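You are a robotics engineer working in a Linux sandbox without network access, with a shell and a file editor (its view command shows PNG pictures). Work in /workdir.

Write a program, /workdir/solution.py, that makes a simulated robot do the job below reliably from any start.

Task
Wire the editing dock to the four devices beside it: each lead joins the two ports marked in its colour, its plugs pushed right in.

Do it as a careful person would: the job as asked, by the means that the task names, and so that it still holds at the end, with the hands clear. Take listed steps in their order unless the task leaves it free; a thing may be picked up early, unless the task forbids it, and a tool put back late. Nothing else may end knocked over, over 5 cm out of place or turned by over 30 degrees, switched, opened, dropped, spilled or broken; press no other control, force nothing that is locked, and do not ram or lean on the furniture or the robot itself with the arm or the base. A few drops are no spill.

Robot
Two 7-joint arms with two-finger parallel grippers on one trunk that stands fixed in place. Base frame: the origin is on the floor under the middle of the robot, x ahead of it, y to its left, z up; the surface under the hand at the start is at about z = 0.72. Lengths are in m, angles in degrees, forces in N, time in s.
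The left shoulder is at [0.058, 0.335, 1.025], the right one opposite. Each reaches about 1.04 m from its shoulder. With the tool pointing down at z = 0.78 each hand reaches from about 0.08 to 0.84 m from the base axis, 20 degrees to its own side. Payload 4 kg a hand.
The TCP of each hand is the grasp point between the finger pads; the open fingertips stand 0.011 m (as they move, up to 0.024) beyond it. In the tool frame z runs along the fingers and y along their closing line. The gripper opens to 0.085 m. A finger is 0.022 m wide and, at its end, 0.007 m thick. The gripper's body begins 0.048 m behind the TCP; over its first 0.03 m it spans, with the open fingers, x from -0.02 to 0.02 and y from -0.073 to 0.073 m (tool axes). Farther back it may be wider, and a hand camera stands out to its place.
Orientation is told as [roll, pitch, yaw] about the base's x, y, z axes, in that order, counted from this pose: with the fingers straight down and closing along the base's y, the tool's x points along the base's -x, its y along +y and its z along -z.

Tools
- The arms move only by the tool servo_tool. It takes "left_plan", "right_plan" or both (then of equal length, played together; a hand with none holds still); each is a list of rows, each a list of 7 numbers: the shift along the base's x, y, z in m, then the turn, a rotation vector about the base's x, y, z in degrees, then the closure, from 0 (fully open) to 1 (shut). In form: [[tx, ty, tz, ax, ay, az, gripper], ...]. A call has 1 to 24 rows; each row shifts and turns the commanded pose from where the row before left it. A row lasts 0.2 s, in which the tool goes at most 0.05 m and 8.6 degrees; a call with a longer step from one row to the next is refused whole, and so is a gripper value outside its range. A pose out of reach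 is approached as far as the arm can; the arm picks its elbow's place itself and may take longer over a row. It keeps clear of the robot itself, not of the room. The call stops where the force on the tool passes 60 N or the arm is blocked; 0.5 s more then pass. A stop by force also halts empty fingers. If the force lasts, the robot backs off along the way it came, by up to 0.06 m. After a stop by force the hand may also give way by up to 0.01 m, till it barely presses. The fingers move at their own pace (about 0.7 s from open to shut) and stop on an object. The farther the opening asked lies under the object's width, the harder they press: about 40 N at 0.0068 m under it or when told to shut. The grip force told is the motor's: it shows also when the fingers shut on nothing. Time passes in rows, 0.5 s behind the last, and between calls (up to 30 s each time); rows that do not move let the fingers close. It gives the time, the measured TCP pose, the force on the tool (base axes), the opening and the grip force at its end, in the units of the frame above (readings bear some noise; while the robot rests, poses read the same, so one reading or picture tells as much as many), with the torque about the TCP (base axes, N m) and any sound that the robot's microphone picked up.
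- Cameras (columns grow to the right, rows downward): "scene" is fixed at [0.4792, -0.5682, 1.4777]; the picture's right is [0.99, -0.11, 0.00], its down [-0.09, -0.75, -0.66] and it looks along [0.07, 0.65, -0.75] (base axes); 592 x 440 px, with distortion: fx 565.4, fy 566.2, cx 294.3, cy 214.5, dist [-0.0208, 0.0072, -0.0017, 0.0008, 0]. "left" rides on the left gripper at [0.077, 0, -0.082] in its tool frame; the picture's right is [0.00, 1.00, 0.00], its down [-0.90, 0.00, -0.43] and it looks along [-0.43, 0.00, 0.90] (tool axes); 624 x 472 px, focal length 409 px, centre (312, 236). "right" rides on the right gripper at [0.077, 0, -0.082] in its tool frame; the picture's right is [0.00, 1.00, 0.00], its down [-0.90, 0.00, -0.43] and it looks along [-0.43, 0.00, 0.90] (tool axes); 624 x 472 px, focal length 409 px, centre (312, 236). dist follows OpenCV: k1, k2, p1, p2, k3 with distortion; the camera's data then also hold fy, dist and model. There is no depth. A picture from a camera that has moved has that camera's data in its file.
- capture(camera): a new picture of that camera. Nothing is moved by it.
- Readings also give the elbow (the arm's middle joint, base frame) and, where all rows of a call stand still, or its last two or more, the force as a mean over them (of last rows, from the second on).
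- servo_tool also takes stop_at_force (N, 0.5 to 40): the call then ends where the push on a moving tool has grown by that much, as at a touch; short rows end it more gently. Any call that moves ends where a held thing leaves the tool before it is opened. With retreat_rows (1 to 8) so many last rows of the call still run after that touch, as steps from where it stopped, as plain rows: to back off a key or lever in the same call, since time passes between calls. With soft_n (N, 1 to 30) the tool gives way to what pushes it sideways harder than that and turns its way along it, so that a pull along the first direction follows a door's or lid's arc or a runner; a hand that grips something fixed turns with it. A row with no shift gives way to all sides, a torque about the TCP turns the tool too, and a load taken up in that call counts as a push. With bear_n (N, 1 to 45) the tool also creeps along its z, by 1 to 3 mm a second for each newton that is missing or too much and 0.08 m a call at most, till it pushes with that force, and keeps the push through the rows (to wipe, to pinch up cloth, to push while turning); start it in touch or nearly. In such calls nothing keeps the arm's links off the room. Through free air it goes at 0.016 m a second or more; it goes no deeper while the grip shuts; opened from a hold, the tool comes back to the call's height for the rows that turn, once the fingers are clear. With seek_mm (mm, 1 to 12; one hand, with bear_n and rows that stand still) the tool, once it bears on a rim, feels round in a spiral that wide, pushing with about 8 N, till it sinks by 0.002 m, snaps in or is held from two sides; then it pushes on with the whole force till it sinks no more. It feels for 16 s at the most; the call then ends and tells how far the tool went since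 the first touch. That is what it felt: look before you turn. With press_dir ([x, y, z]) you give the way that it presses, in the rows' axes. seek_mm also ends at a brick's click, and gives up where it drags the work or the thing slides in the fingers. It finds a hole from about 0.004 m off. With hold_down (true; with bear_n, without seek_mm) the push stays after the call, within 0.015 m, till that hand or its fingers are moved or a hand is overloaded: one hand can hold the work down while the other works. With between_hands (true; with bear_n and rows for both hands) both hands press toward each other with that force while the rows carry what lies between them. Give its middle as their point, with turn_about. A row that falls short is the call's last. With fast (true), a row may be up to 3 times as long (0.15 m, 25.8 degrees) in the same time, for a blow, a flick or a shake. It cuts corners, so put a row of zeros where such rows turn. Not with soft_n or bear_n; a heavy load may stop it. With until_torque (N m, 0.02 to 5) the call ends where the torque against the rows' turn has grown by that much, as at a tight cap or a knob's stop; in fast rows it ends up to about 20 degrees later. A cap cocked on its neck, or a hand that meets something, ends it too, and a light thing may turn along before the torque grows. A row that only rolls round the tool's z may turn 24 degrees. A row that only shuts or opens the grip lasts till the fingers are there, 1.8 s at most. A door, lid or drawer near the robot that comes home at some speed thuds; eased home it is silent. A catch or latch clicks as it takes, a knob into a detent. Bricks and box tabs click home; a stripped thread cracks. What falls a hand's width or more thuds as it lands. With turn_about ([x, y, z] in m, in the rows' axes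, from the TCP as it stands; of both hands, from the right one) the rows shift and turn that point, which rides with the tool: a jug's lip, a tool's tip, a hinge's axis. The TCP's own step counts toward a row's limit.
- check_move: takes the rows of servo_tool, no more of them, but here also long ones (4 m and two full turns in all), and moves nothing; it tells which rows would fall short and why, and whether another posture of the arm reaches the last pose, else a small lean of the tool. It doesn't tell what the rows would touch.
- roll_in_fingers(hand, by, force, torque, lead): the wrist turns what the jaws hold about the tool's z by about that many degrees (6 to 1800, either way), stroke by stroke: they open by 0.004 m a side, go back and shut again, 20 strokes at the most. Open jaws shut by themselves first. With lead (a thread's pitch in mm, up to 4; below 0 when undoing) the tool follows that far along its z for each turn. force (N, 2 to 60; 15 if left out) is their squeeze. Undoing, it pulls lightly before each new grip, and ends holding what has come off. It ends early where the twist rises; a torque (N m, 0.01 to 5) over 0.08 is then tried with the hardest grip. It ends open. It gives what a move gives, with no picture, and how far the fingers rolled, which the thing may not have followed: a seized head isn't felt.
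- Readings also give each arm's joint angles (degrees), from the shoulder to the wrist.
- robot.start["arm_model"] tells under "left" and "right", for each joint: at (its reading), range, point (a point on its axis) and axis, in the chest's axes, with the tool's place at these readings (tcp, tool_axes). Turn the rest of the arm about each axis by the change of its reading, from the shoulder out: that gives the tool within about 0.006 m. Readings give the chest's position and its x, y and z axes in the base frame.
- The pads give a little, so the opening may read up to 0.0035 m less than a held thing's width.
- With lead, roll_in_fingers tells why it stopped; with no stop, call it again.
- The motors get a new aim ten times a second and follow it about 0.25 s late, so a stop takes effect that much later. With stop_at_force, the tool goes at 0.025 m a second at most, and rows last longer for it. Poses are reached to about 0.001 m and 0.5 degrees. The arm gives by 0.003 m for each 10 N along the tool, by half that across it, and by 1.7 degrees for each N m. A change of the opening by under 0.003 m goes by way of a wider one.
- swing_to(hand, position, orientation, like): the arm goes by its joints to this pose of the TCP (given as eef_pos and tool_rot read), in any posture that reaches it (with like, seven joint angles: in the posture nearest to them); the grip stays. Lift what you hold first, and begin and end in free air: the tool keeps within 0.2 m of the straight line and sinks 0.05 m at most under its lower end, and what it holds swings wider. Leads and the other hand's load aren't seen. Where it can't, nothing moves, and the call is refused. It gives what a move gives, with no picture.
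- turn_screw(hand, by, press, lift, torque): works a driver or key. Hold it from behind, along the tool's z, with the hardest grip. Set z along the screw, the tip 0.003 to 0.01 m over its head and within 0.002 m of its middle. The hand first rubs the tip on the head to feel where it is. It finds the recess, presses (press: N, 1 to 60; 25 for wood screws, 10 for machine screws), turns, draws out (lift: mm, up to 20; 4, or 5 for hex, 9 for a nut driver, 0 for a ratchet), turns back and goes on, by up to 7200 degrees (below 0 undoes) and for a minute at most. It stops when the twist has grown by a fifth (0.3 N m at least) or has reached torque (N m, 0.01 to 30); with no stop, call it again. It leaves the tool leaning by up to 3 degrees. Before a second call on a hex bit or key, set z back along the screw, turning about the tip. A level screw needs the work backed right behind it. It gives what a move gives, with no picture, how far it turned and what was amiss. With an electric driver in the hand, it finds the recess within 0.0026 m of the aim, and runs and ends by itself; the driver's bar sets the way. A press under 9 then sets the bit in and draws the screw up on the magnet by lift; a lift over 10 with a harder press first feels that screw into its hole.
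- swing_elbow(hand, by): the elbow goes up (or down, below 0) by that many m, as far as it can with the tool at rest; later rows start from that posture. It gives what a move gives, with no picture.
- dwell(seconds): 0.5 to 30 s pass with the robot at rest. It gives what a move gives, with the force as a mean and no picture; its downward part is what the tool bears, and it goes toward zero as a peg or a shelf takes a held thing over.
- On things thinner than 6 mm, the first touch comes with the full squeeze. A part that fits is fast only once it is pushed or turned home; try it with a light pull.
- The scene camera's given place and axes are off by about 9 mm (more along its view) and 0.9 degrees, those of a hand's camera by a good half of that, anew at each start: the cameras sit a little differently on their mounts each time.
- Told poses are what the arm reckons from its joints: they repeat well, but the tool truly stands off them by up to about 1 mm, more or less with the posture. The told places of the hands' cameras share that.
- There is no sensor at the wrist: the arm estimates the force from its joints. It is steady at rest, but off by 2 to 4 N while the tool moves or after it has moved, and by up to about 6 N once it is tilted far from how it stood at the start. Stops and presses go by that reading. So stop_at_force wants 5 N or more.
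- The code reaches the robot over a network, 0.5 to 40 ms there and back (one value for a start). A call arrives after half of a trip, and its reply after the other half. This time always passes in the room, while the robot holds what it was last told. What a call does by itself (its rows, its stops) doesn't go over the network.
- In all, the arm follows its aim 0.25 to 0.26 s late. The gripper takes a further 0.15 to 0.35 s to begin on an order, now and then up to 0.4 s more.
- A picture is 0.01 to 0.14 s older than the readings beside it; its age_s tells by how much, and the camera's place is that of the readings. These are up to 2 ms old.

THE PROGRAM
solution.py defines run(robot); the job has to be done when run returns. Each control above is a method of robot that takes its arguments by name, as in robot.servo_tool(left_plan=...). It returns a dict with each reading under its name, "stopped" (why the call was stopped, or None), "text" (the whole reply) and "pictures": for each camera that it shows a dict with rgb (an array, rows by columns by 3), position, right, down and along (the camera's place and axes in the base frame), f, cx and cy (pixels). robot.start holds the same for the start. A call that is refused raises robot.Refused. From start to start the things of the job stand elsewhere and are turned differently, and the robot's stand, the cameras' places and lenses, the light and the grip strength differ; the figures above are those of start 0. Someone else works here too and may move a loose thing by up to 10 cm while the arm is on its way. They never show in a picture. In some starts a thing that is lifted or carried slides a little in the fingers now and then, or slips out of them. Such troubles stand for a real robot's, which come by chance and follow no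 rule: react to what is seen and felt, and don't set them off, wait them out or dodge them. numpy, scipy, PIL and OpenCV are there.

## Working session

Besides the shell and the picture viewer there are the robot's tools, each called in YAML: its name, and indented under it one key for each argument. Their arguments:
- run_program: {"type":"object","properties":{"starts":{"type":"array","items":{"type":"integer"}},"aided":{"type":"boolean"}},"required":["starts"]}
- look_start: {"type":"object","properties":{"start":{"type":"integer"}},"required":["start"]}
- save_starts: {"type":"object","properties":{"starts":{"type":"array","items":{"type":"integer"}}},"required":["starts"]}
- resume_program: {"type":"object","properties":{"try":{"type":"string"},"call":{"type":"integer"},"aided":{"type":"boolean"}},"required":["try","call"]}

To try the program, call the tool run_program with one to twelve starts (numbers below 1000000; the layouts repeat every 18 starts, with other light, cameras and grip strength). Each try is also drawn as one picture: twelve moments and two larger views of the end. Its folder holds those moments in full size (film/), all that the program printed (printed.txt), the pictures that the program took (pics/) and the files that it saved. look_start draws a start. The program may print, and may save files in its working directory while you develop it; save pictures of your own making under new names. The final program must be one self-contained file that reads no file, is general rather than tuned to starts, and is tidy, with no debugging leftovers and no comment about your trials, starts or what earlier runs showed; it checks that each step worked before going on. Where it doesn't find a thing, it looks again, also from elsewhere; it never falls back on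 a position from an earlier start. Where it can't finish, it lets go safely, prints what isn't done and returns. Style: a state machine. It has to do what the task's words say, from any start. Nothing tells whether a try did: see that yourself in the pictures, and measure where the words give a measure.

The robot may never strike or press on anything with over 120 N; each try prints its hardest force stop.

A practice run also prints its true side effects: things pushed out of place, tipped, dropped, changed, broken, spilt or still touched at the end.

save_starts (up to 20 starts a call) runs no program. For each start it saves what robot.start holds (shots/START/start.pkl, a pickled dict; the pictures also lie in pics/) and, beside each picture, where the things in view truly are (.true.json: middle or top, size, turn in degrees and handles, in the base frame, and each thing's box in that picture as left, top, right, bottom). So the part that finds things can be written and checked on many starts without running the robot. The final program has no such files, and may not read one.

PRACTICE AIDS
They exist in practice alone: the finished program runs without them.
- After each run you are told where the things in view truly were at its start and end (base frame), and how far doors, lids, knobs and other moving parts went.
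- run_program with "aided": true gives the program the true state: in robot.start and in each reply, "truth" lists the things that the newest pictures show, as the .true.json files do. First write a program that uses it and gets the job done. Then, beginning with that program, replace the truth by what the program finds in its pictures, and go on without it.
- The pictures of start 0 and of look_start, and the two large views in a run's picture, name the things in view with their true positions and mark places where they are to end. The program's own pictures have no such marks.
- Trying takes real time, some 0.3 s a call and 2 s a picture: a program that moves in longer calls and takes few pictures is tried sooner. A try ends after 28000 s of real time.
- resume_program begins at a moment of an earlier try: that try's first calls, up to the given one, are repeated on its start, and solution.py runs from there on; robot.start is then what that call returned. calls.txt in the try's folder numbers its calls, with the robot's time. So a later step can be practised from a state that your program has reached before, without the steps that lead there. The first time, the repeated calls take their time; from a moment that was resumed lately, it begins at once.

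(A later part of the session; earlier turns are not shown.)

```bash
cd /workdir; cat src/g_job.py
```

```text
# ---------------------------------------------------------------- the job

TRAVEL_HEIGHT = 0.145
MAX_TRIES = 8
# Distance (m), then heading, pitch and roll (degrees) of the hand.
CALIBRATION_VIEWS = ((0.34, 0, 20, 0), (0.25, 35, 20, 0), (0.27, 0, 3, 0), (0.25, -35, 20, 0),
                     (0.24, 0, 35, 0), (0.23, 0, 22, 15), (0.23, 0, 22, -15))
# Changes to the aim for one try after another: height (m), pitch and roll (degrees).
AIM_CHANGES = ((0, 0, 0), (0.003, 3, 0), (-0.003, 0, 3))


class Wiring:
    """The state machine. Each state is a method that returns the next one."""

    def __init__(self, robot):
        self.robot = robot
        self.arms = [Arm(robot, "right"), Arm(robot, "left")]
        self.arm = None
        self.board = None
        self.done, self.entered = set(), set()
        self.tries = dict.fromkeys(STEPS, 0)
        self.searches = self.inspections = self.aims = 0
        self.port = self.overview = self.plug = self.grasp = self.held = None

    def run(self):
        state = self.get_ready
        while state:
            try:
                state = state()
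            except (Interrupted, self.robot.Refused) as trouble:
                print(f"{state.__name__}: {trouble}")
                state = self.recover if state not in (self.recover, self.finish) else None

    # ------------------------------------------------------------ helpers

    @property
    def connected(self):
        return self.done - {ASIDE}

    @property
    def boxes(self):
        return obstacles(self.connected)

    def withdraw(self):
        self.arm.rise(BOARD_HEIGHT + TRAVEL_HEIGHT)
        self.arm.park()

    def use(self, arm):
        """Make this arm the working one, with the other out of its way."""
        if self.arm not in (arm, None):
            self.withdraw()
        self.arm = arm
        self.board[2, 3] = arm.board_height or BOARD_HEIGHT

    def reachable(self, pose):
        return any(arm.board_height and arm.reaches(self.board @ pose) for arm in self.arms)

    def in_reach(self, pose):
        return self.arm.reaches(self.board @ pose)

    def choose_arm(self, *poses):
        """Use the arm that reaches these poses (board frame) best, but keep the present one if it does so easily."""
        def effort(arm):
            return max(arm.stretch(self.board @ pose) + (arm.sign * (self.board @ pose)[1, 3] < -ACROSS) for pose in poses)

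        if effort(self.arm) > EASY:
            self.use(min((arm for arm in self.arms if arm.board_height), key=effort))

    def travel(self, pose, opening=WIDE_OPEN):
        """Take the empty hand over the devices to a pose (board frame), coming down along the fingers."""
        self.arm.rise(BOARD_HEIGHT + TRAVEL_HEIGHT)
        self.arm.elbow_out()
        self.arm.closure = 1 - opening / WIDE_OPEN
        above = pose @ frame((0, 0, max(TRAVEL_HEIGHT - pose[2, 3], 0) / pose[2, 2]))
        self.arm.move(*(self.arm.nearest_reachable(self.board @ place) for place in (above, pose)))

    def track_board(self, view):
        """Bring the board's pose up to date from a view. Returns whether the view showed enough of it."""
        board, _, rings = fit_board([view], self.board, 0.006)
        moved = np.linalg.norm(board[:2, 3] - self.board[:2, 3]) > 0.003
        if len(rings) < (2 if moved else 1):
            rough = spot_board(view, self.board[2, 3])
            board, _, rings = fit_board([view], self.board if rough is None else rough, 0.02)
            if len(rings) < 3:
                return False
        self.board = board
        return True

    def close_in(self):
        """Carry out the planned grasp."""
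        landing, beside, final = (self.board @ pose for pose in self.grasp)
        self.arm.settle(landing @ frame((0, 0, 0.04)), step=0.02)
        self.arm.feel(landing)
        self.arm.move(beside, final, step=0.005, turn=2.5)
        self.arm.grip(0)

    def holds_plug(self):
        return abs(self.arm.opening - self.port.kind.width) < 0.0022

    def hand_for(self, plug):
        """The hand's pose in the base frame that puts the held plug at this pose (board frame)."""
        return self.board @ plug @ inv(self.held)

    def held_plug(self):
        """The held plug's pose in the board frame."""
        return inv(self.board) @ self.arm.pose @ self.held

    def view_ports(self, *ports):
        pose = aim_camera((-0.01, np.mean([port.y for port in ports]), PORT_HEIGHT), 0.25, 0, 12, 0)
        self.choose_arm(pose)
        self.travel(pose)
        view = self.arm.look()
        self.track_board(view)
        return view

    def along_cable(self):
        """Grasp spots 10 mm apart on the cable behind the free plug."""
        sleeve = level(self.plug) @ frame((-self.port.kind.length - RELIEF, 0, CABLE / 2), 180)
        plan = Plan(self.overview, self.board, CABLE / 2, sleeve[:2, 3], 0.16, self.boxes)
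        return [level(inv(self.board) @ place) @ frame((0, 0, -0.002), 180)
                for place in trace_cable(plan, self.port.colour, self.board @ sleeve)[3::2]]

    def face_port(self):
        """Hold the plug a little before and above its port, and look at both."""
        before = self.hand_for(frame((-0.085, self.port.y, 0.048)))
        self.arm.move(self.arm.nearest_reachable(before, 15), step=0.02, turn=6)
        self.arm.elbow_out()
        return self.arm.look()

    def plug_in_port(self, view, port):
        """The pose (board frame) of the plug that this view shows in a port or hanging from its mouth, or None."""
        fits = [fit_plug([view], self.board @ port_frame(port) @ frame((-gap, 0, 0)), port.colour, port.kind,
                         (0.003, 0.0005, 0.0003, 1, 1.5, 1.5)) for gap in (0.001, port.kind.tip)]
        plug, seen = fits[fits[1][1] > fits[0][1] + 0.1]
        if seen < 0.45:
            return None
        plug = inv(self.board) @ plug
        hanging = port_frame(port) @ frame((0.001 - port.kind.tip, 0, -0.003), 0, 18)
        return hanging if plug[0, 3] < 0.001 - port.kind.tip else plug

    def seated(self, view, port):
        plug = self.plug_in_port(view, port)
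        return plug is not None and plug[0, 3] > -0.002

    # ------------------------------------------------------------ states: getting to know the place

    def get_ready(self):
        for arm in self.arms:
            arm.get_ready()
            arm.park()
        return self.find_board

    def find_board(self):
        """Look round with both hands until the port marks are in view."""
        self.searches += 1
        if self.arm:
            self.withdraw()
        if self.searches > 6:
            print("The dock was not found.")
            return self.finish
        for (reach, pitch), heading, arm in product(((0.36, 18), (0.26, 8)), (-15, 25, -40, 60), self.arms[::-1]):
            arm.closure = 0.0
            arm.move(frame(arm.shoulder, heading * arm.sign) @ frame((reach, 0, 0), 15 * arm.sign, pitch))
            board = spot_board(arm.look(), BOARD_HEIGHT)
            arm.park()
            if board is not None:
                self.board = board
                return self.calibrate
        return self.find_board

    def calibrate(self):
        """Measure the board from several sides, and with it the errors of each arm and its camera."""
        for arm in self.arms:
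            poses = [aim_camera((0, 0.06 * arm.sign, PORT_HEIGHT), *view) for view in CALIBRATION_VIEWS]
            first = self.board @ poses[0]
            if arm.board_height or arm.stretch(first) > FARTHEST + 0.02 or arm.sign * first[1, 3] < 0.08 - ACROSS:
                continue
            self.use(arm)
            self.travel(poses[0])
            views, biases = [], []
            for pose in poses:
                arm.elbow_out()
                arm.move(arm.nearest_reachable(self.board @ pose))
                views.append(arm.look())
                biases.append(arm.bias + views[-1].told[:3, 3] - apply(arm.pose, CAMERA))
                if len(views) == 1 and (rough := spot_board(views[0], BOARD_HEIGHT)) is not None:
                    self.board = rough
            board, _, rings = fit_board(views, self.board, 0.018, calibrate=True, height_slack=0.02)
            if len(rings) < (28 if self.searches == 1 else 15):
                return self.find_board
            arm.bias = np.mean(biases, 0)
            # The views tell the height least well, so a small difference from the expected one is mostly put aside.
            board[2, 3] -= 0.7 * np.clip(board[2, 3] - BOARD_HEIGHT - arm.bias[2], -0.003, 0.003)
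            self.board, arm.errors, _ = fit_board(views, board, 0.004, calibrate=True)
            arm.board_height = self.board[2, 3]
        ready = [arm for arm in self.arms if arm.board_height]
        if not ready:
            return self.find_board
        self.use(self.arm if self.arm in ready else ready[0])
        return self.next_port

    # ------------------------------------------------------------ states: one plug

    def next_port(self):
        if SERVER in self.done or DOCK_BLUE in self.done or self.tries[ASIDE] > 2:
            self.done.add(ASIDE)
        waiting = [port for port in STEPS if port not in self.done and self.tries[port] < MAX_TRIES]
        if not waiting:
            return self.inspect
        self.port = min(waiting, key=lambda port: self.tries[port] // 5)
        self.tries[self.port] += 1
        if self.arm.contorted():
            self.withdraw()
            self.arm.get_ready()
        return self.check_port if self.port in self.entered else self.find_plug

    def check_port(self):
        """A plug that is only partly in its port is taken from there, to be put in afresh."""
        self.overview = self.view_ports(self.port)
        self.plug = self.plug_in_port(self.overview, self.port)
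        if self.plug is None:
            return self.find_plug
        if self.plug[0, 3] < -0.002:
            return self.approach
        self.done.add(self.port)
        return self.next_port

    def find_plug(self):
        """Look the board over for a free plug that fits the port."""
        port = self.port
        kinds = {other.kind for other in PORTS if other.colour == port.colour and other not in self.done}
        places = sorted((port.look_at, -0.22, 0, 0.22), key=lambda y: abs(y - port.look_at))
        for x, y in [(-0.11, y) for y in places if not 0 < abs(y - port.look_at) < 0.1] + [(-0.19, y) for y in places[1:]]:
            pose = frame((x, y, 0.20), 0, 2 if x > -0.15 else 5)
            self.choose_arm(pose)
            self.travel(pose)
            view = self.arm.look()
            if not self.track_board(view) and x > -0.15:
                return self.find_board
            found = []
            plan = Plan(view, self.board, port.kind.height / 2, (-0.14, y), 0.24, self.boxes)
            for rough in spot_plugs(plan, port.colour, port.kind)[:4]:
                fits = {kind: fit_lying_plug(view, rough, port.colour, kind) for kind in kinds}
                plug, seen = fits[port.kind]
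                if seen >= max(0.55, *(other for _, other in fits.values())) and cable_behind(plan, plug, port) > 0.15:
                    plug = inv(self.board) @ plug
                    found.append((seen - 2 * abs(plug[1, 3] - port.look_at), plug))
            if found:
                self.overview, self.plug = view, max(found, key=lambda entry: entry[0])[1]
                return self.approach
        print(f"No free plug was seen for the {port.name}.")
        return self.next_port

    def approach(self):
        """Hover over the plug, measure it from two places, and choose how the fingers come down."""
        port = self.port
        if port is ASIDE and self.plug[1, 3] < port.y + 0.015:
            self.done.add(port)
            return self.next_port
        opening = port.kind.width + FINGER_ROOM
        grasp = plan_grasp(grasp_spot(self.plug, port.kind), opening, self.reachable, self.boxes)
        if grasp is None:
            return self.tug
        self.choose_arm(grasp.final, port_frame(port) @ frame((-PAD_SETBACK, 0, 0), 0, TILT))
        arm, hover, points = self.arm, grasp.beside @ frame((0, 0, 0.06)), gripper_points(opening)
        beside = max((hover @ frame((0, side, 0.015)) for side in (-0.05, 0.05)),
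                     key=lambda pose: min(clearance(pose, points, self.boxes), 0.02) + self.in_reach(pose))
        self.travel(beside, opening)
        arm.elbow_out()
        views = [arm.look()]
        arm.move(arm.nearest_reachable(self.board @ hover), step=0.025)
        views.append(arm.look())
        plug, seen = fit_plug(views, self.board @ self.plug, port.colour, port.kind, (0.004, 0.003, 0.002, 4, 5, 4))
        plan = Plan(views[0], self.board, port.kind.height / 2, self.plug[:2, 3], 0.08, self.boxes)
        if seen < 0.45 or cable_behind(plan, plug, port) < -0.2:
            return self.tug if self.tries[port] % 3 == 0 else self.next_port
        self.plug = inv(self.board) @ plug
        spot = grasp_spot(self.plug, port.kind)
        cables = spot_cables([self.overview, *views], self.board, apply(spot, (-0.017, 0, 0)), port.colour, self.boxes)
        self.grasp = plan_grasp(spot, opening, self.in_reach, self.boxes, landing_places(spot, port, self.connected), cables)
        return self.take if self.grasp else self.tug

    def take(self):
        arm = self.arm
        landing, beside, final = (self.board @ pose for pose in self.grasp)
        slide = (landing - beside)[:3, 3]
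        if slide.any():
            arm.move(frame(slide) @ arm.pose, step=0.025)
        self.close_in()
        if not self.holds_plug():
            print(f"The fingers missed the plug for the {self.port.name}.")
            return self.let_go
        held = inv(arm.pose) @ frame((final - beside)[:3, 3] * [1, 1, 0]) @ self.board @ self.plug
        self.held = frame(held[:3, 3] * [1, 0, 1], 0, angles(held)[1], angles(held)[2] / 2)
        self.aims = 0
        if slide.any():
            arm.move(frame(slide + (0, 0, 0.003)) @ arm.pose, step=0.01)
        return self.put_aside if self.port is ASIDE else self.carry

    def put_aside(self):
        """Draw the plug along the board's front, out of the way."""
        self.lay(frame((np.clip(self.held_plug()[0, 3], -0.165, -0.15), self.port.y, 0), -90), 0.012)
        if self.holds_plug():
            self.done.add(self.port)
        return self.let_go

    def carry(self):
        arm = self.arm
        if np.linalg.norm((self.held_plug() - port_frame(self.port))[:3, 3]) < 0.018:
            arm.move(frame(-0.03 * self.board[:3, 0]) @ arm.pose, step=0.005)
            return self.aim
        arm.move(arm.nearest_reachable(frame((0, 0, 0.035)) @ arm.pose, 10), step=0.015)
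        way = way_to_port(self.held_plug(), self.port, self.connected)
        arm.move(*(arm.nearest_reachable(self.hand_for(pose), 20) for pose in way), step=0.022, turn=6)
        return self.aim

    def aim(self):
        """Hold the plug in front of its port, and measure the board and then the plug in the fingers."""
        arm, port = self.arm, self.port
        view = self.face_port()
        found = self.track_board(view) or ring_in_place(view, self.board, port)
        if not found and self.holds_plug():
            arm.move(arm.nearest_reachable(self.board @ frame((-0.09, 0.7 * port.y, 0.15), 0, 12)), step=0.025)
            found = self.track_board(arm.look())
            view = self.face_port()
        if not self.holds_plug():
            return self.let_go
        swung = None if port.colour == "white" else swung_plug(view, arm.pose, self.held, port.colour, port.kind)
        if swung is not None:
            print(f"The plug for the {port.name} has swung in the fingers.")
            self.held = swung
            return self.set_down
        plug, seen = fit_held_plug(view, arm.pose @ self.held, port.colour, port.kind)
        held = inv(arm.pose) @ plug
        if seen < 0.3 or np.linalg.norm((held - self.held)[:3, 3]) > 0.006:
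            print(f"The plug for the {port.name} has slid in the fingers.")
            return self.set_down
        if not found or clearance(port_frame(port) @ inv(held), gripper_points(port.kind.width), obstacles()) < 0.0015:
            return self.set_down
        self.held = held
        return self.insert

    def insert(self):
        """Feel the plug into the port and push till it snaps home."""
        arm, port = self.arm, self.port
        height, pitch, roll = AIM_CHANGES[self.aims]
        self.aims += 1

        def poised(gap):
            # Pushing tips the hand forward, so the plug starts with its nose a little up.
            return self.hand_for(frame((-gap, port.y, PORT_HEIGHT + height), 0, 3 + pitch, roll) @ frame((-port.kind.tip, 0, 0)))

        arm.move(poised(0.02), step=0.02)
        arm.settle(poised(0.005))
        arm.heard = ""
        self.entered.add(port)
        arm.play(np.zeros((3, 6)), bear_n=15, seek_mm=5, press_dir=self.board[:3, 0].tolist())
        if "snap" not in arm.heard and self.holds_plug() and self.held_plug()[0, 3] > 0.003 - port.kind.tip:
            self.rock_home()
        if not self.holds_plug():
            return self.let_go
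        if "snap" in arm.heard:
            return self.release
        arm.move(frame(-0.025 * self.board[:3, 0]) @ arm.pose, step=0.005)
        return self.aim if self.aims < len(AIM_CHANGES) else self.set_down

    def rock_home(self):
        """Push a plug that has entered its port harder, rocking it a little."""
        arm = self.arm
        inward, left = self.board[:3, 0], self.board[:3, 1]
        pivot = (arm.pose @ self.held)[:3, 3] - apply(arm.pose, (0, 0, FINGERTIP))
        turns = [-1.5 * left] * 2 + [1.5 * sign * inward for sign in (1, 1, -1, -1, -1, -1, 1, 1)] + [0 * left] * 3
        arm.play([np.r_[0, 0, 0, turn] for turn in turns], bear_n=18, press_dir=inward.tolist(), turn_about=pivot.tolist())

    def release(self):
        """Let the plug go and see that it sits right in."""
        arm, port = self.arm, self.port
        arm.grip(port.kind.width + FINGER_ROOM)
        self.held = None
        arm.move(arm.pose @ frame((0, 0, 0.025)), step=0.01)
        if self.seated(self.view_ports(port), port):
            print(f"Connected: {port.name}.")
            self.done.add(port)
        else:
            print(f"The plug is not right in the {port.name}.")
        return self.next_port

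    # ------------------------------------------------------------ states: trouble and the end

    def tug(self):
        """Draw a plug that the fingers cannot get at into the open, by its cable."""
        port, opening = self.port, CABLE + 0.012
        for spot in self.along_cable():
            cables = spot_cables([self.overview], self.board, spot[:2, 3], port.colour, self.boxes)
            self.grasp = plan_grasp(spot, opening, self.reachable, self.boxes)
            if self.grasp and len(under_fingers(cables, self.grasp.landing, opening)) < 20:
                break
        else:
            return self.sweep
        self.choose_arm(self.grasp.final)
        self.travel(self.grasp.landing @ frame((0, 0, 0.06)), opening)
        self.close_in()
        if self.arm.opening > 0.001:
            pull = np.array([-0.075, np.clip(port.y, self.plug[1, 3] - 0.05, self.plug[1, 3] + 0.05)]) - self.plug[:2, 3]
            pull[0] = max(pull[0], min(-0.14 - spot[0, 3], 0))
            pull *= 0.08 / max(np.linalg.norm(pull), 0.08)
            self.arm.move(frame((0, 0, 0.007)) @ self.arm.pose)
            self.arm.feel(frame(self.board[:3, :3] @ (*pull, 0)) @ self.arm.pose)
        return self.let_go

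    def sweep(self):
        """Push a plug's cable sideways with open fingers, from under a connected lead, which springs back."""
        opening = 0.035
        for spot in self.along_cable()[5:]:
            start = straddle(spot, opening, 0, TILT, 0)
            end = start @ frame((0, np.copysign(0.06, spot[1, 1] * (self.port.y - spot[1, 3])), 0))
            if all(self.reachable(pose) and clearance(pose, gripper_points(opening), self.boxes) > 0.003 for pose in (start, end)):
                self.choose_arm(start, end)
                self.travel(start @ frame((0, 0, 0.04)), opening)
                self.arm.feel(self.board @ start)
                self.arm.feel(frame((self.board @ (end - start))[:3, 3]) @ self.arm.pose)
                return self.let_go
        print(f"The plug for the {self.port.name} lies where the hand has no room.")
        return self.next_port

    def lay(self, spot, lift):
        """Bring the held plug down on a spot of the board, from this height."""
        over, on = (self.hand_for(spot @ frame((0, 0, self.port.kind.height / 2 + height))) for height in (lift, 0.003))
        here = self.arm.pose
        here[2, 3] = max(here[2, 3], over[2, 3])
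        self.arm.move(*(self.arm.nearest_reachable(pose, 15) for pose in (here, over, on)), step=0.015, turn=6)

    def set_down(self):
        """Lay the held plug on the board to take it afresh."""
        plug = self.held_plug()
        spot = frame((np.clip(plug[0, 3], -0.12, -0.05), np.clip(plug[1, 3], -0.27, 0.27), 0), angles(plug)[0])
        while spot[0, 3] > -0.14 and clearance(spot @ inv(self.held), gripper_points(0.035), obstacles()) < 0.01:
            spot[0, 3] -= 0.01
        self.lay(spot, 0.03)
        return self.let_go

    def let_go(self):
        self.held = None
        self.arm.grip(min(self.arm.opening + 0.012, WIDE_OPEN))
        self.arm.rise(BOARD_HEIGHT + TRAVEL_HEIGHT)
        return self.next_port

    def recover(self):
        """After a move that was stopped: put down what is held, once, and start that plug afresh."""
        if self.port is None:
            return self.find_board
        if self.held is not None and self.holds_plug() and self.aims < 10:
            self.aims = 10
            return self.set_down
        return self.let_go

    def inspect(self):
        """Look at every connected plug once more; one that has come loose is connected again."""
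        self.inspections += 1
        for group in (PORTS[:2], PORTS[2:6], PORTS[6:]):
            view = self.view_ports(*group)
            for port in self.done.intersection(group):
                if not self.seated(view, port):
                    print(f"The plug has come loose from the {port.name}.")
                    self.done.remove(port)
        retry = any(port not in self.done and self.tries[port] < MAX_TRIES for port in PORTS)
        return self.next_port if retry and self.inspections < 4 else self.finish

    def finish(self):
        if self.arm:
            self.withdraw()
        missing = [port.name for port in PORTS if port not in self.done]
        print("Not done: no plug in the " + ", ".join(missing) + "." if missing else "All four leads are connected.")
        return None


def run(robot):
    Wiring(robot).run()
```

```bash
cd /workdir; sed -n 200,400p runs/043_start7001/log.txt; cat src/f_grasp.py; cat src/a_model.py
```

```text
   call 260 left F [0.4 0.4 0.3] w 0.0 stopped in row 3 (left hand): the held thing left the tool; the commanded pose is now the measured one []
>> The fingers missed the plug for the backup unit.
let_go left t=353 c=260 w 0.0000 at [-21.7 276.2  27.3] [-1.2 14.9 -0.1]
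next_port left t=356 c=262 
check_port left t=356 c=262 
   pic 52 left
   board 2 rings [-1.  -0.1  0. ] [-0.2 -0.   0. ]
   fit red USB-C 1 seen 0.96 at [ -6.  275.1  32. ] [ 0.9  0.  -0. ] moved [-5.   0.1 -0. ] [ 0.9  0.  -0. ] 
   fit red USB-C 1 seen 0.96 at [ -6.1 275.1  32.1] [ 0.9  0.2 -0. ] moved [0.4 0.1 0.1] [ 0.9  0.2 -0. ] 
approach left t=358 c=265 
   pic 53 left
   pic 54 left
   fit red USB-C 2 seen 0.98 at [ -4.1 275.6  30.7] [ 0.9 11.2  0.7] moved [1.9 0.6 1.2] [ 0.9 -6.8  1. ] 
take left t=364 c=272 slide 0 aside 0 tilt 15 roll 0 [-62 -61 -52]
>> The fingers missed the plug for the backup unit.
let_go left t=371 c=278 w 0.0000 at [-22.3 276.6  24.7] [ 0.8 14.9  0.2]
next_port left t=374 c=280 
===== dock (red) try 1
find_plug left t=374 c=280 
   pic 55 left
   board 7 rings [ 0.4  0.8 -0. ] [ 0.3 -0.   0. ]
   fit red USB-C 1 seen 0.24 at [-102.6   47.3    5. ] [-70.1  -0.4  -0.2] moved [ 0.3 -1.6 -0. ] [-2.6 -0.4 -0.2] 
   fit red USB-C 1 seen 0.24 at [-102.6   47.2    4.9] [-70.1  -0.3  -0.2] moved [-3.7 -1.6 -0.1] [-2.6 -0.3 -0.2] 
   fit red USB-C 1 seen 0.24 at [-102.7   47.3    5. ] [-70.1  -0.5  -0.1] moved [ 4.2 -1.6  0. ] [-2.6 -0.5 -0.1] 
   fit red USB-A 1 seen 1.00 at [-102.7   47.2    4.8] [-70.6   0.3   0. ] moved [ 0.4 -1.7 -0.2] [-3.1  0.3  0. ] 
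   fit red USB-C 1 seen 0.61 at [  4.  292.7   6.7] [ 8.1  1.4 -0.1] moved [7.  6.7 1.7] [ 8.1  1.4 -0.1] 
   fit red USB-C 1 seen 0.63 at [  8.  292.8   7.5] [6.5 3.5 0.1] moved [7.  6.8 2.5] [6.5 3.5 0.1] 
   fit red USB-C 1 seen 0.41 at [ -6.7 291.2   6. ] [ 6.7  1.1 -0.1] moved [0.3 5.2 1. ] [ 6.7  1.1 -0.1] 
   fit red USB-A 1 seen 0.54 at [  1.1 292.3   6.6] [ 7.8  1.9 -0.3] moved [4.1 6.3 1.6] [ 7.8  1.9 -0.3] 
   fit red USB-A 1 seen 0.94 at [  9.8 293.3   7.1] [7.9 1.9 0.4] moved [8.8 7.3 2.1] [7.9 1.9 0.4] 
approach left t=378 c=283 
   pic 56 left
   pic 57 left
   fit red USB-A 2 seen 1.00 at [-102.7   47.5    5.8] [-69.9  -1.8   0.4] moved [-0.4  0.1  1. ] [ 0.7 -2.   0.3] 
take left t=385 c=289 slide 0 aside -0 tilt 15 roll 0 [-77 -67   7]
carry left t=391 c=293 w 0.0172 held [18.  -0.  -3.6] [ -0.  -16.9   0.1] dev [-0.3  0.5 -0.1] [0.4 0.1 0.1]
aim left t=392 c=294  [-75 -65   5]
   pic 58 left
   board 1 rings [0.5 0.2 0. ] [-0.1 -0.   0. ]
   fit red USB-A 1 seen 1.00 at [-88.1  70.5  47.5] [-1.4  0.7  1.9] moved [-1.8 -0.9  0.1] [-1.   0.9  1.4] 
insert left t=396 c=297 w 0.0172 held [16.2 -0.9 -2.9] [ -1.  -16.    1.3] [-59 -63 -77]
   call 301 left F [-0.3  1.4 -0.4] w 0.0172 stopped in row 3 (left hand): it sank and bears again, or is held from two sides; the commanded pose is now the measured one ['the left tool went since the first touch: [0.0089, 0.0006, 0.0024]', 'heard: snap']
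release left t=409 c=301 plug at [-0.2  1.   0.1] [-1.1 -1.2 -0.4] stretch 0.649
   pic 59 left
   board 5 rings [-0.1 -0.3  0. ] [ 0.1 -0.   0. ]
   fit red USB-A 1 seen 0.98 at [-0.4 71.2 32. ] [-1.5 -0.2  0. ] moved [ 0.6  0.7 -0. ] [-1.5 -0.2  0. ] 
   fit red USB-A 1 seen 0.98 at [-0.5 71.2 32. ] [-1.5 -0.1  0. ] moved [9.  0.7 0. ] [-1.5 -0.1  0. ] 
>> Connected: dock (red).
next_port left t=416 c=307 
===== dock (blue) try 1
find_plug left t=416 c=307 
   pic 60 right
   board 3 rings [ 1.4 -0.6  0. ] [-0.1 -0.   0. ]
   fit blue USB-C 1 seen 0.19 at [-153.6 -316.1    5.2] [-85.5   0.6  -0.2] moved [-1.  -1.5  0.2] [-3.   0.6 -0.2] 
   fit blue USB-C 1 seen 0.19 at [-153.6 -316.2    5. ] [-85.5   0.4  -0.2] moved [-4.9 -1.5 -0. ] [-3.   0.4 -0.2] 
   fit blue USB-C 1 seen 0.19 at [-153.7 -315.9    5.4] [-85.5   0.7  -0.2] moved [ 2.9 -1.5  0.4] [-3.   0.7 -0.2] 
   fit blue USB-A 1 seen 0.98 at [-153.4 -316.1    4.4] [-84.7  -1.4   0.1] moved [-1.  -1.3 -0.6] [-2.2 -1.4  0.1] 
approach right t=422 c=312 
   pic 61 right
   pic 62 right
   fit blue USB-A 2 seen 1.00 at [-153.4 -315.1    5.9] [-84.5  -1.4   0.3] moved [-1.   0.1  1.4] [ 0.2 -0.   0.2] 
take right t=430 c=319 slide 0 aside 0 tilt 15 roll 0 [ -59  -73 -143]
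carry right t=436 c=323 w 0.0172 held [17.4 -0.  -3.6] [  0.  -16.6   0.2] dev [0.3 0.7 0.1] [-0.3  0.2 -0.1]
aim right t=442 c=325  [ -66  -68 -111]
   pic 63 right
   board 0 rings [0. 0. 0.] [-0. -0.  0.]
   board 0 rings [0. 0. 0.] [-0. -0.  0.]
   fit blue USB-A 1 seen 0.83 at [-86.5  22.4  49.5] [0.  2.9 0.2] moved [-2.  -0.2  0.8] [0.1 2.8 0.1] 
insert right t=445 c=328 w 0.0172 held [15.6 -0.2 -2.2] [  0.  -13.8   0.3] [-66 -68 -84]
   call 332 right F [-0.9 -0.5  0.7] w 0.0172 stopped in row 3 (right hand): it sank and bears again, or is held from two sides; the commanded pose is now the measured one ['the right tool went since the first touch: [0.0083, -0.0003, 0.0025]', 'heard: snap']
release right t=452 c=332 plug at [-1.7 -0.2  0.8] [-0.  -1.7 -1.1] stretch 0.646
   pic 64 right
   board 5 rings [-0.1 -0.1  0. ] [ 0. -0.  0.]
   fit blue USB-A 1 seen 0.98 at [-0.2 23.7 32.1] [ 0.3  0.2 -0.1] moved [0.8 0.2 0.1] [ 0.3  0.2 -0.1] 
   fit blue USB-A 1 seen 0.96 at [-0.3 23.7 32.1] [ 0.2  0.2 -0.1] moved [9.2 0.2 0.1] [ 0.2  0.2 -0.1] 
>> Connected: dock (blue).
next_port right t=458 c=338 
===== card reader try 1
find_plug right t=458 c=338 
   pic 65 left
   board 5 rings [-1.   0.3  0. ] [ 0.1 -0.   0. ]
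   fit blue USB-C 1 seen 1.00 at [-99.  222.5   4.3] [31.9 -0.2 -0. ] moved [-1.6  1.5 -0.2] [ 1.9 -0.2 -0. ] 
approach left t=464 c=342 
   pic 66 left
   pic 67 left
   fit blue USB-C 2 seen 0.87 at [-99.3 222.7   5.3] [32.5 -1.5  1.6] moved [-0.1  0.3  1. ] [ 0.5 -1.2  1.6] 
take left t=470 c=348 slide 0 aside -0 tilt 15 roll -0 [ -53  -63 -102]
carry left t=477 c=354 w 0.0141 held [17.2  0.  -3.9] [  0.  -16.6   1. ] dev [ 0.3 -0.3 -0.1] [ 0.1  0.1 -0.4]
aim left t=478 c=355  [ -51  -61 -102]
   pic 68 left
   board 1 rings [0.8 0.  0. ] [-0.2 -0.   0. ]
   fit blue USB-C 1 seen 1.00 at [-85.9 167.4  47.7] [-0.   0.2 -0.5] moved [ 0.6 -0.1 -0. ] [-0.1  0.2 -0.5] 
insert left t=481 c=358 w 0.0141 held [17.8 -0.1 -4.1] [ -0.1 -16.4   0.5] [-58 -55 -74]
   call 362 left F [ 4.3  0.4 -0.2] w 0.0141 stopped in row 3 (left hand): it sank and bears again, or is held from two sides; the commanded pose is now the measured one ['the left tool went since the first touch: [0.0062, 0.0021, 0.0009]', 'heard: snap']
release left t=492 c=362 plug at [-0.3  2.2  0.7] [-0.2  2.6  0.5] stretch 0.591
   pic 69 left
   board 5 rings [-1.   0.4  0. ] [ 0.1 -0.   0. ]
   fit blue USB-C 1 seen 1.00 at [ -0.8 168.5  32. ] [-1.8 -0.1  0.1] moved [ 0.2  0.5 -0. ] [-1.8 -0.1  0.1] 
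   fit blue USB-C 1 seen 1.00 at [ -0.9 168.5  32.1] [-1.8  0.   0.1] moved [5.6 0.5 0.1] [-1.8  0.   0.1] 
>> Connected: card reader.
next_port left t=499 c=368 
check_port left t=499 c=368 
   pic 70 left
   board 3 rings [ 0.1 -0.4  0. ] [-0. -0.  0.]
   fit red USB-C 1 seen 0.96 at [ -6.3 275.1  32. ] [-0.1  0.2 -0. ] moved [-5.3  0.1  0. ] [-0.1  0.2 -0. ] 
   fit red USB-C 1 seen 0.98 at [ -6.5 275.1  32.1] [-0.1  0.4 -0. ] moved [0.  0.1 0.1] [-0.1  0.4 -0. ] 
approach left t=502 c=372 
   pic 71 left
   pic 72 left
   fit red USB-C 2 seen 1.00 at [ -4.  275.3  30.5] [-0.2 12.4  1. ] moved [1.8 0.3 1. ] [-0.2 -5.6  0.9] 
take left t=507 c=379 slide 0 aside 0 tilt 15 roll 0 [-60 -61 -52]
>> The fingers missed the plug for the backup unit.
let_go left t=513 c=383 w 0.0000 at [-22.  275.4  24.1] [-0.3 14.8  0.3]
next_port left t=516 c=385 
check_port left t=516 c=385 
   pic 73 left
   board 2 rings [-0.4  0.1  0. ] [-0.2 -0.   0. ]
   fit red USB-C 1 seen 0.96 at [ -7.  275.1  32. ] [ 0.3  0.  -0. ] moved [-6.   0.1 -0. ] [ 0.3  0.  -0. ] 
   fit red USB-C 1 seen 0.98 at [ -7.1 275.1  32. ] [ 0.3  0.2 -0. ] moved [-0.6  0.1  0. ] [ 0.3  0.2 -0. ] 
approach left t=518 c=388 
   pic 74 left
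   pic 75 left
   fit red USB-C 2 seen 1.00 at [ -3.9 275.3  30. ] [-0.2 15.9 -0.5] moved [1.8 0.3 0.5] [-0.2 -2.1 -0.5] 
take left t=524 c=395 slide 0 aside -0 tilt 15 roll -0 [-61 -61 -52]
>> The fingers missed the plug for the backup unit.
let_go left t=530 c=399 w 0.0000 at [-22.6 275.9  22.4] [-0.2 15.   0.1]
next_port left t=533 c=401 
check_port left t=533 c=401 
   pic 76 left
   board 3 rings [ 0.6 -0.2  0. ] [ 0.2 -0.   0. ]
   fit red USB-C 1 seen 1.00 at [ -7.7 274.9  32. ] [1.  0.1 0. ] moved [-6.7 -0.1 -0. ] [1.  0.1 0. ] 
   fit red USB-C 1 seen 1.00 at [ -7.8 274.9  32. ] [1.  0.2 0. ] moved [-1.3 -0.1  0. ] [1.  0.2 0. ] 
approach left t=535 c=404 
   pic 77 left
   pic 78 left
   fit red USB-C 2 seen 0.98 at [ -4.7 275.3  30.4] [ 1.7 19.4  0.1] moved [1.2 0.3 1.1] [1.7 1.4 0.6] 
take left t=540 c=411 slide 0 aside 0 tilt 15 roll -0 [-60 -60 -52]
>> The fingers missed the plug for the backup unit.
let_go left t=546 c=415 w 0.0000 at [-23.2 275.5  21.1] [ 1.7 15.2 -0.1]
next_port left t=550 c=417 
inspect left t=550 c=417 
   pic 79 left
   board 4 rings [-0.   0.2  0. ] [-0. -0.  0.]
   fit blue USB-C 1 seen 0.98 at [ -0.6 168.1  32. ] [-1.7  0.2 -0. ] moved [ 0.4  0.1 -0. ] [-1.7  0.2 -0. ] 
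   fit blue USB-C 1 seen 0.98 at [ -0.7 168.2  32.1] [-1.7  0.3 -0. ] moved [5.8 0.2 0.1] [-1.7  0.3 -0. ] 
   pic 80 left
   board 6 rings [-0.2  0.7 -0. ] [-0.1 -0.   0. ]
   fit blue USB-A 1 seen 1.00 at [-0.3 23.7 32. ] [ 0.1 -0.1  0. ] moved [ 0.7  0.2 -0. ] [ 0.1 -0.1  0. ] 
   fit blue USB-A 1 seen 1.00 at [-0.4 23.7 32.1] [0.1 0.  0. ] moved [9.1 0.2 0.1] [0.1 0.  0. ] 
   fit yellow RJ45 1 seen 0.96 at [ -0.2 -70.4  31.9] [-0.2 -0.2  0.1] moved [ 0.8  0.1 -0.1] [-0.2 -0.2  0.1] 
   fit yellow RJ45 1 seen 0.39 at [-12.2 -70.4  32.1] [-0.3  0.3  0.1] moved [0.8 0.1 0.1] [-0.3  0.3  0.1] 
   fit red USB-A 1 seen 0.96 at [-0.7 70.7 32. ] [-1.2 -0.3 -0. ] moved [0.3 0.2 0. ] [-1.2 -0.3 -0. ] 
   fit red USB-A 1 seen 0.96 at [-0.8 70.7 32.1] [-1.2 -0.2 -0. ] moved [8.7 0.2 0.1] [-1.2 -0.2 -0. ] 
   fit white HDMI 1 seen 1.00 at [ -0.5 -23.3  32.2] [-0.3  0.6 -0. ] moved [0.5 0.2 0.2] [-0.3  0.6 -0. ] 
   fit white HDMI 1 seen 1.00 at [ -0.6 -23.3  32.2] [-0.3  0.6 -0. ] moved [8.4 0.2 0.2] [-0.3  0.6 -0. ] 
   pic 81 right
   board 3 rings [ 1.4 -1.   0. ] [-0.1 -0.   0. ]
   fit yellow RJ45 1 seen 0.93 at [  -0.2 -283.2   31.9] [-0.  -0.4  0. ] moved [ 0.8 -0.2 -0.1] [-0.  -0.4  0. ] 
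   fit yellow RJ45 1 seen 0.93 at [  -0.4 -283.1   32. ] [-0.  -0.3  0. ] moved [12.6 -0.1  0. ] [-0.  -0.3  0. ] 
   fit white HDMI 1 seen 0.95 at [  -0.1 -172.2   32.3] [ 0.1  0.7 -0. ] moved [0.9 0.3 0.3] [ 0.1  0.7 -0. ] 
   fit white HDMI 1 seen 0.95 at [  -0.2 -172.2   32.3] [ 0.1  0.7 -0. ] moved [8.8 0.3 0.3] [ 0.1  0.7 -0. ] 
finish right t=563 c=429 
>> Not done: no plug in the backup unit.


# ---------------------------------------------------------------- planning a grasp and a way to the port

Grasp = namedtuple("Grasp", "landing beside final")
PAD_SETBACK = 0.018
FINGER_ROOM = 0.008
TILT = 15


def level(pose):
    """The pose's footprint on the board."""
    return frame((pose[0, 3], pose[1, 3], 0), angles(pose)[0])


def grasp_spot(plug, kind):
    """The place under a plug where the fingertips go."""
    underside = apply(plug, (-0.025, 0, 0))[2] - kind.height / 2
    return level(plug) @ frame((-PAD_SETBACK, 0, max(underside - 0.001, 0)))


def straddle(spot, opening, aside, tilt, roll):
    """The hand's pose beside a spot, with the lowest corner of its fingers just over the spot's height."""
    height = 0.0013 + 0.011 * abs(np.sin(np.radians(tilt))) + (opening / 2 + 0.007) * abs(np.sin(np.radians(roll)))
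    return spot @ frame((0, aside, height), 0, tilt, roll)


def under_fingers(cables, hand, opening):
    """The cables' points that the fingers would meet, or get between them, on coming down to this pose."""
    x, y, _ = apply(inv(hand), cables).T
    return cables[(abs(x) < 0.015) & (abs(y) < opening / 2 + 0.01)]


def landing_places(spot, port, connected):
    """Places in line with a grasp spot, the best first: near it, and inside any loop that its port is inside."""
    loops = [(a.y, b.y) for a, b in combinations(connected, 2) if a.colour == b.colour and (a.y > port.y) != (b.y > port.y)]
    places = [spot @ frame((0.012 * step, 0, 0)) for step in (0, 1, 2, 3, -1, -2, -3, -4, -5, -6)]
    return sorted(places, key=lambda place: any((a > place[1, 3]) == (b > place[1, 3]) for a, b in loops))


def plan_grasp(spot, opening, reaches, boxes, landings=None, cables=np.zeros((0, 3))):
    """How to bring the fingers, opened so far, to a spot (board frame), or None.

    Where a cable runs over the spot, the fingers come down clear of it and shove it away as they slide there.
    Close to a device they come down leaning away from it, and draw the thing aside as they straighten.
    """
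    points = gripper_points(opening)
    raised = cables[cables[:, 2] > 0.013]

    def free(*poses):
        return all(reaches(pose) and clearance(pose, points, boxes) > 0.003 for pose in poses)

    leans = [(0, 0)] + [(side * shift, -side * roll) for roll, shift, side in
                        product((5, 10, 14), (0.008, 0.016, 0.024, 0.032), (1, -1))]
    postures = [(tilt, aside, roll) for tilts in ((TILT, 22, 28), (8, 1), (-8, -18))
                for (aside, roll), tilt in product(leans, tilts)
                if free(straddle(spot, opening, aside, tilt, 0), straddle(spot, opening, 0, tilt, roll))]
    for place, (tilt, aside, roll) in product(landings or [spot], postures):
        landing = straddle(place, opening, 0, tilt, roll)
        if len(under_fingers(raised, landing, opening)) < 20 and free(landing, landing @ frame((0, 0, 0.04))):
            poses = landing, straddle(spot, opening, 0, tilt, roll), straddle(spot, opening, aside, tilt, 0)
            # Over a cable that lies on the board, the fingertips stay a cable's thickness higher.
            trodden = sum((under_fingers(cables, pose, opening)[:, 2] < 0.007).sum() for pose in poses[:2]) > 20
            return Grasp(*(frame((0, 0, trodden * max(0.003 - spot[2, 3], 0))) @ pose for pose in poses))
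    return None


def way_to_port(plug, port, connected):
    """Poses (board frame) that lead a lifted plug to its port without winding its cable round a connected lead."""
    x, y = plug[:2, 3]
    side = np.sign(y - port.y)
    other_end = next(other for other in PORTS if other.colour == port.colour and other is not port)
    if port is BACKUP and other_end not in connected and connected:
        # Draw the lead's far plug through under the connected leads, then lay the slack outward.
        return [frame((x, y, 0.06), angles(plug)[0]), frame((-0.10, 0.43, 0.06), 90),
                frame((-0.20, 0.49, 0.06), 70), frame((-0.21, port.y + 0.06, 0.06), 25)]
    if abs(y - port.y) < 0.13 or abs(port.y) > 0.1:
        return []
    if not any(min(y, port.y) < other.y < max(y, port.y) for other in connected):
        return [frame((min(x, -0.13), y - 0.055 * side, 0.055), 45 * side)]
    # Go round the outside of the loops, which draws the cable out from under them.
    outside = frame((min(x, -0.19), y - 0.03 * side, 0.05), 85 * side)
    if other_end not in connected:
        # Turn early, so that the cable bends instead of pushing its free plug on under another lead.
        return [outside] + [frame((out, port.y + part * (y - port.y), 0.045), heading * side)
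                            for out, part, heading in ((-0.27, 0.62, 62), (-0.265, 0.35, 27), (-0.2, 0.08, 7))]
    return [outside, frame((-0.26, (y + port.y) / 2, 0.05), 70 * side),
            frame((-0.23, port.y + 0.03 * side, 0.065), 25 * side)]
"""Wire the editing dock to its four devices, one plug at a time.

Frames (x forward, y left, z up):
  board  on the board's top, under the middle of the dock's face; x points into the ports
  plug   in the middle of the plug's shoulder; x points along its tip
  hand   between the ends of the shut fingers; z runs up them, the camera sits at -x
"""
from collections import namedtuple
from itertools import combinations, product

import cv2
import numpy as np
from scipy.ndimage import gaussian_filter1d, map_coordinates
from scipy.optimize import least_squares
from scipy.spatial.transform import Rotation

# ---------------------------------------------------------------- the equipment

Kind = namedtuple("Kind", "name length width height tip tip_width tip_height")
USB_A = Kind("USB-A", 0.030, 0.017, 0.010, 0.0095, 0.012, 0.0045)
USB_C = Kind("USB-C", 0.028, 0.014, 0.009, 0.0065, 0.0084, 0.003)
HDMI = Kind("HDMI", 0.032, 0.021, 0.011, 0.009, 0.014, 0.005)
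RJ45 = Kind("RJ45", 0.028, 0.015, 0.013, 0.013, 0.0117, 0.008)
RELIEF, CABLE = 0.010, 0.004
EDGE_RADIUS = 0.002

# y is the port's place along the board, look_at where along the board its plug is looked for first.
Port = namedtuple("Port", "name colour kind y look_at")
BACKUP = Port("backup unit", "red", USB_C, 0.275, 0.19)
READER = Port("card reader", "blue", USB_C, 0.168, 0.19)
DOCK_RED = Port("dock (red)", "red", USB_A, 0.0705, 0.05)
DOCK_BLUE = Port("dock (blue)", "blue", USB_A, 0.0235, -0.19)
DOCK_WHITE = Port("dock (white)", "white", HDMI, -0.0235, 0.19)
DOCK_YELLOW = Port("dock (yellow)", "yellow", RJ45, -0.0705, 0.05)
SCREEN = Port("preview screen", "white", HDMI, -0.1725, -0.19)
SERVER = Port("picture server", "yellow", RJ45, -0.283, -0.19)
PORTS = (BACKUP, READER, DOCK_RED, DOCK_BLUE, DOCK_WHITE, DOCK_YELLOW, SCREEN, SERVER)
COLOURS = ("red", "blue", "yellow", "white")

# One lead is finished before the next, in an order that winds none round another. The blue lead's
# dock plug is drawn aside in time, so that the yellow lead's loop does not close over it.
ASIDE = Port("place aside", "blue", USB_A, -0.315, -0.19)
STEPS = (DOCK_WHITE, SCREEN, ASIDE, SERVER, DOCK_YELLOW, BACKUP, DOCK_RED, DOCK_BLUE, READER)
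PORT_HEIGHT = 0.032
RING_OUTER, RING_INNER = (0.036, 0.026), (0.023, 0.015)

# Devices and carrying handles in the board frame, from and to along x, y and z.
FIXTURES = [
    (0.0, 0.09, 0.235, 0.315, 0, 0.076),
    (0.0, 0.09, 0.130, 0.207, 0, 0.063),
    (0.0, 0.10, -0.100, 0.100, 0, 0.060),
    (0.0, 0.07, -0.235, -0.110, 0, 0.125),
    (0.0, 0.10, -0.323, -0.243, 0, 0.110),
    (-0.09, 0.01, 0.330, 0.340, 0, 0.040),
    (-0.09, 0.01, -0.340, -0.330, 0, 0.040),
]
BOARD_HEIGHT = 0.731


# ---------------------------------------------------------------- geometry

def frame(position=(0, 0, 0), heading=0.0, pitch=0.0, roll=0.0):
    """A pose as a 4x4 matrix. Angles are in degrees, and pitch raises the nose."""
    pose = np.eye(4)
    pose[:3, :3] = Rotation.from_euler("ZYX", [heading, -pitch, roll], degrees=True).as_matrix()
    pose[:3, 3] = position
    return pose


def angles(pose):
    """Heading, pitch and roll of a pose."""
    return Rotation.from_matrix(pose[:3, :3]).as_euler("ZYX", degrees=True) * [1, -1, 1]


def nudge(vector):
    """The pose of a small shift and rotation vector (radians)."""
    pose = np.eye(4)
    pose[:3, :3] = Rotation.from_rotvec(vector[3:6]).as_matrix()
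    pose[:3, 3] = vector[:3]
    return pose


def apply(pose, points):
    return np.asarray(points) @ pose[:3, :3].T + pose[:3, 3]


def unit(vectors):
    return vectors / np.linalg.norm(vectors, axis=-1, keepdims=True)


def port_frame(port):
    return frame((0, port.y, PORT_HEIGHT))


def obstacles(connected=()):
    """Boxes round the fixtures, and round the plugs in these ports."""
    return np.array(FIXTURES + [(-port.kind.length - RELIEF, 0, port.y - 0.011, port.y + 0.011, 0.025, 0.039)
                                for port in connected])


inv = np.linalg.inv
```

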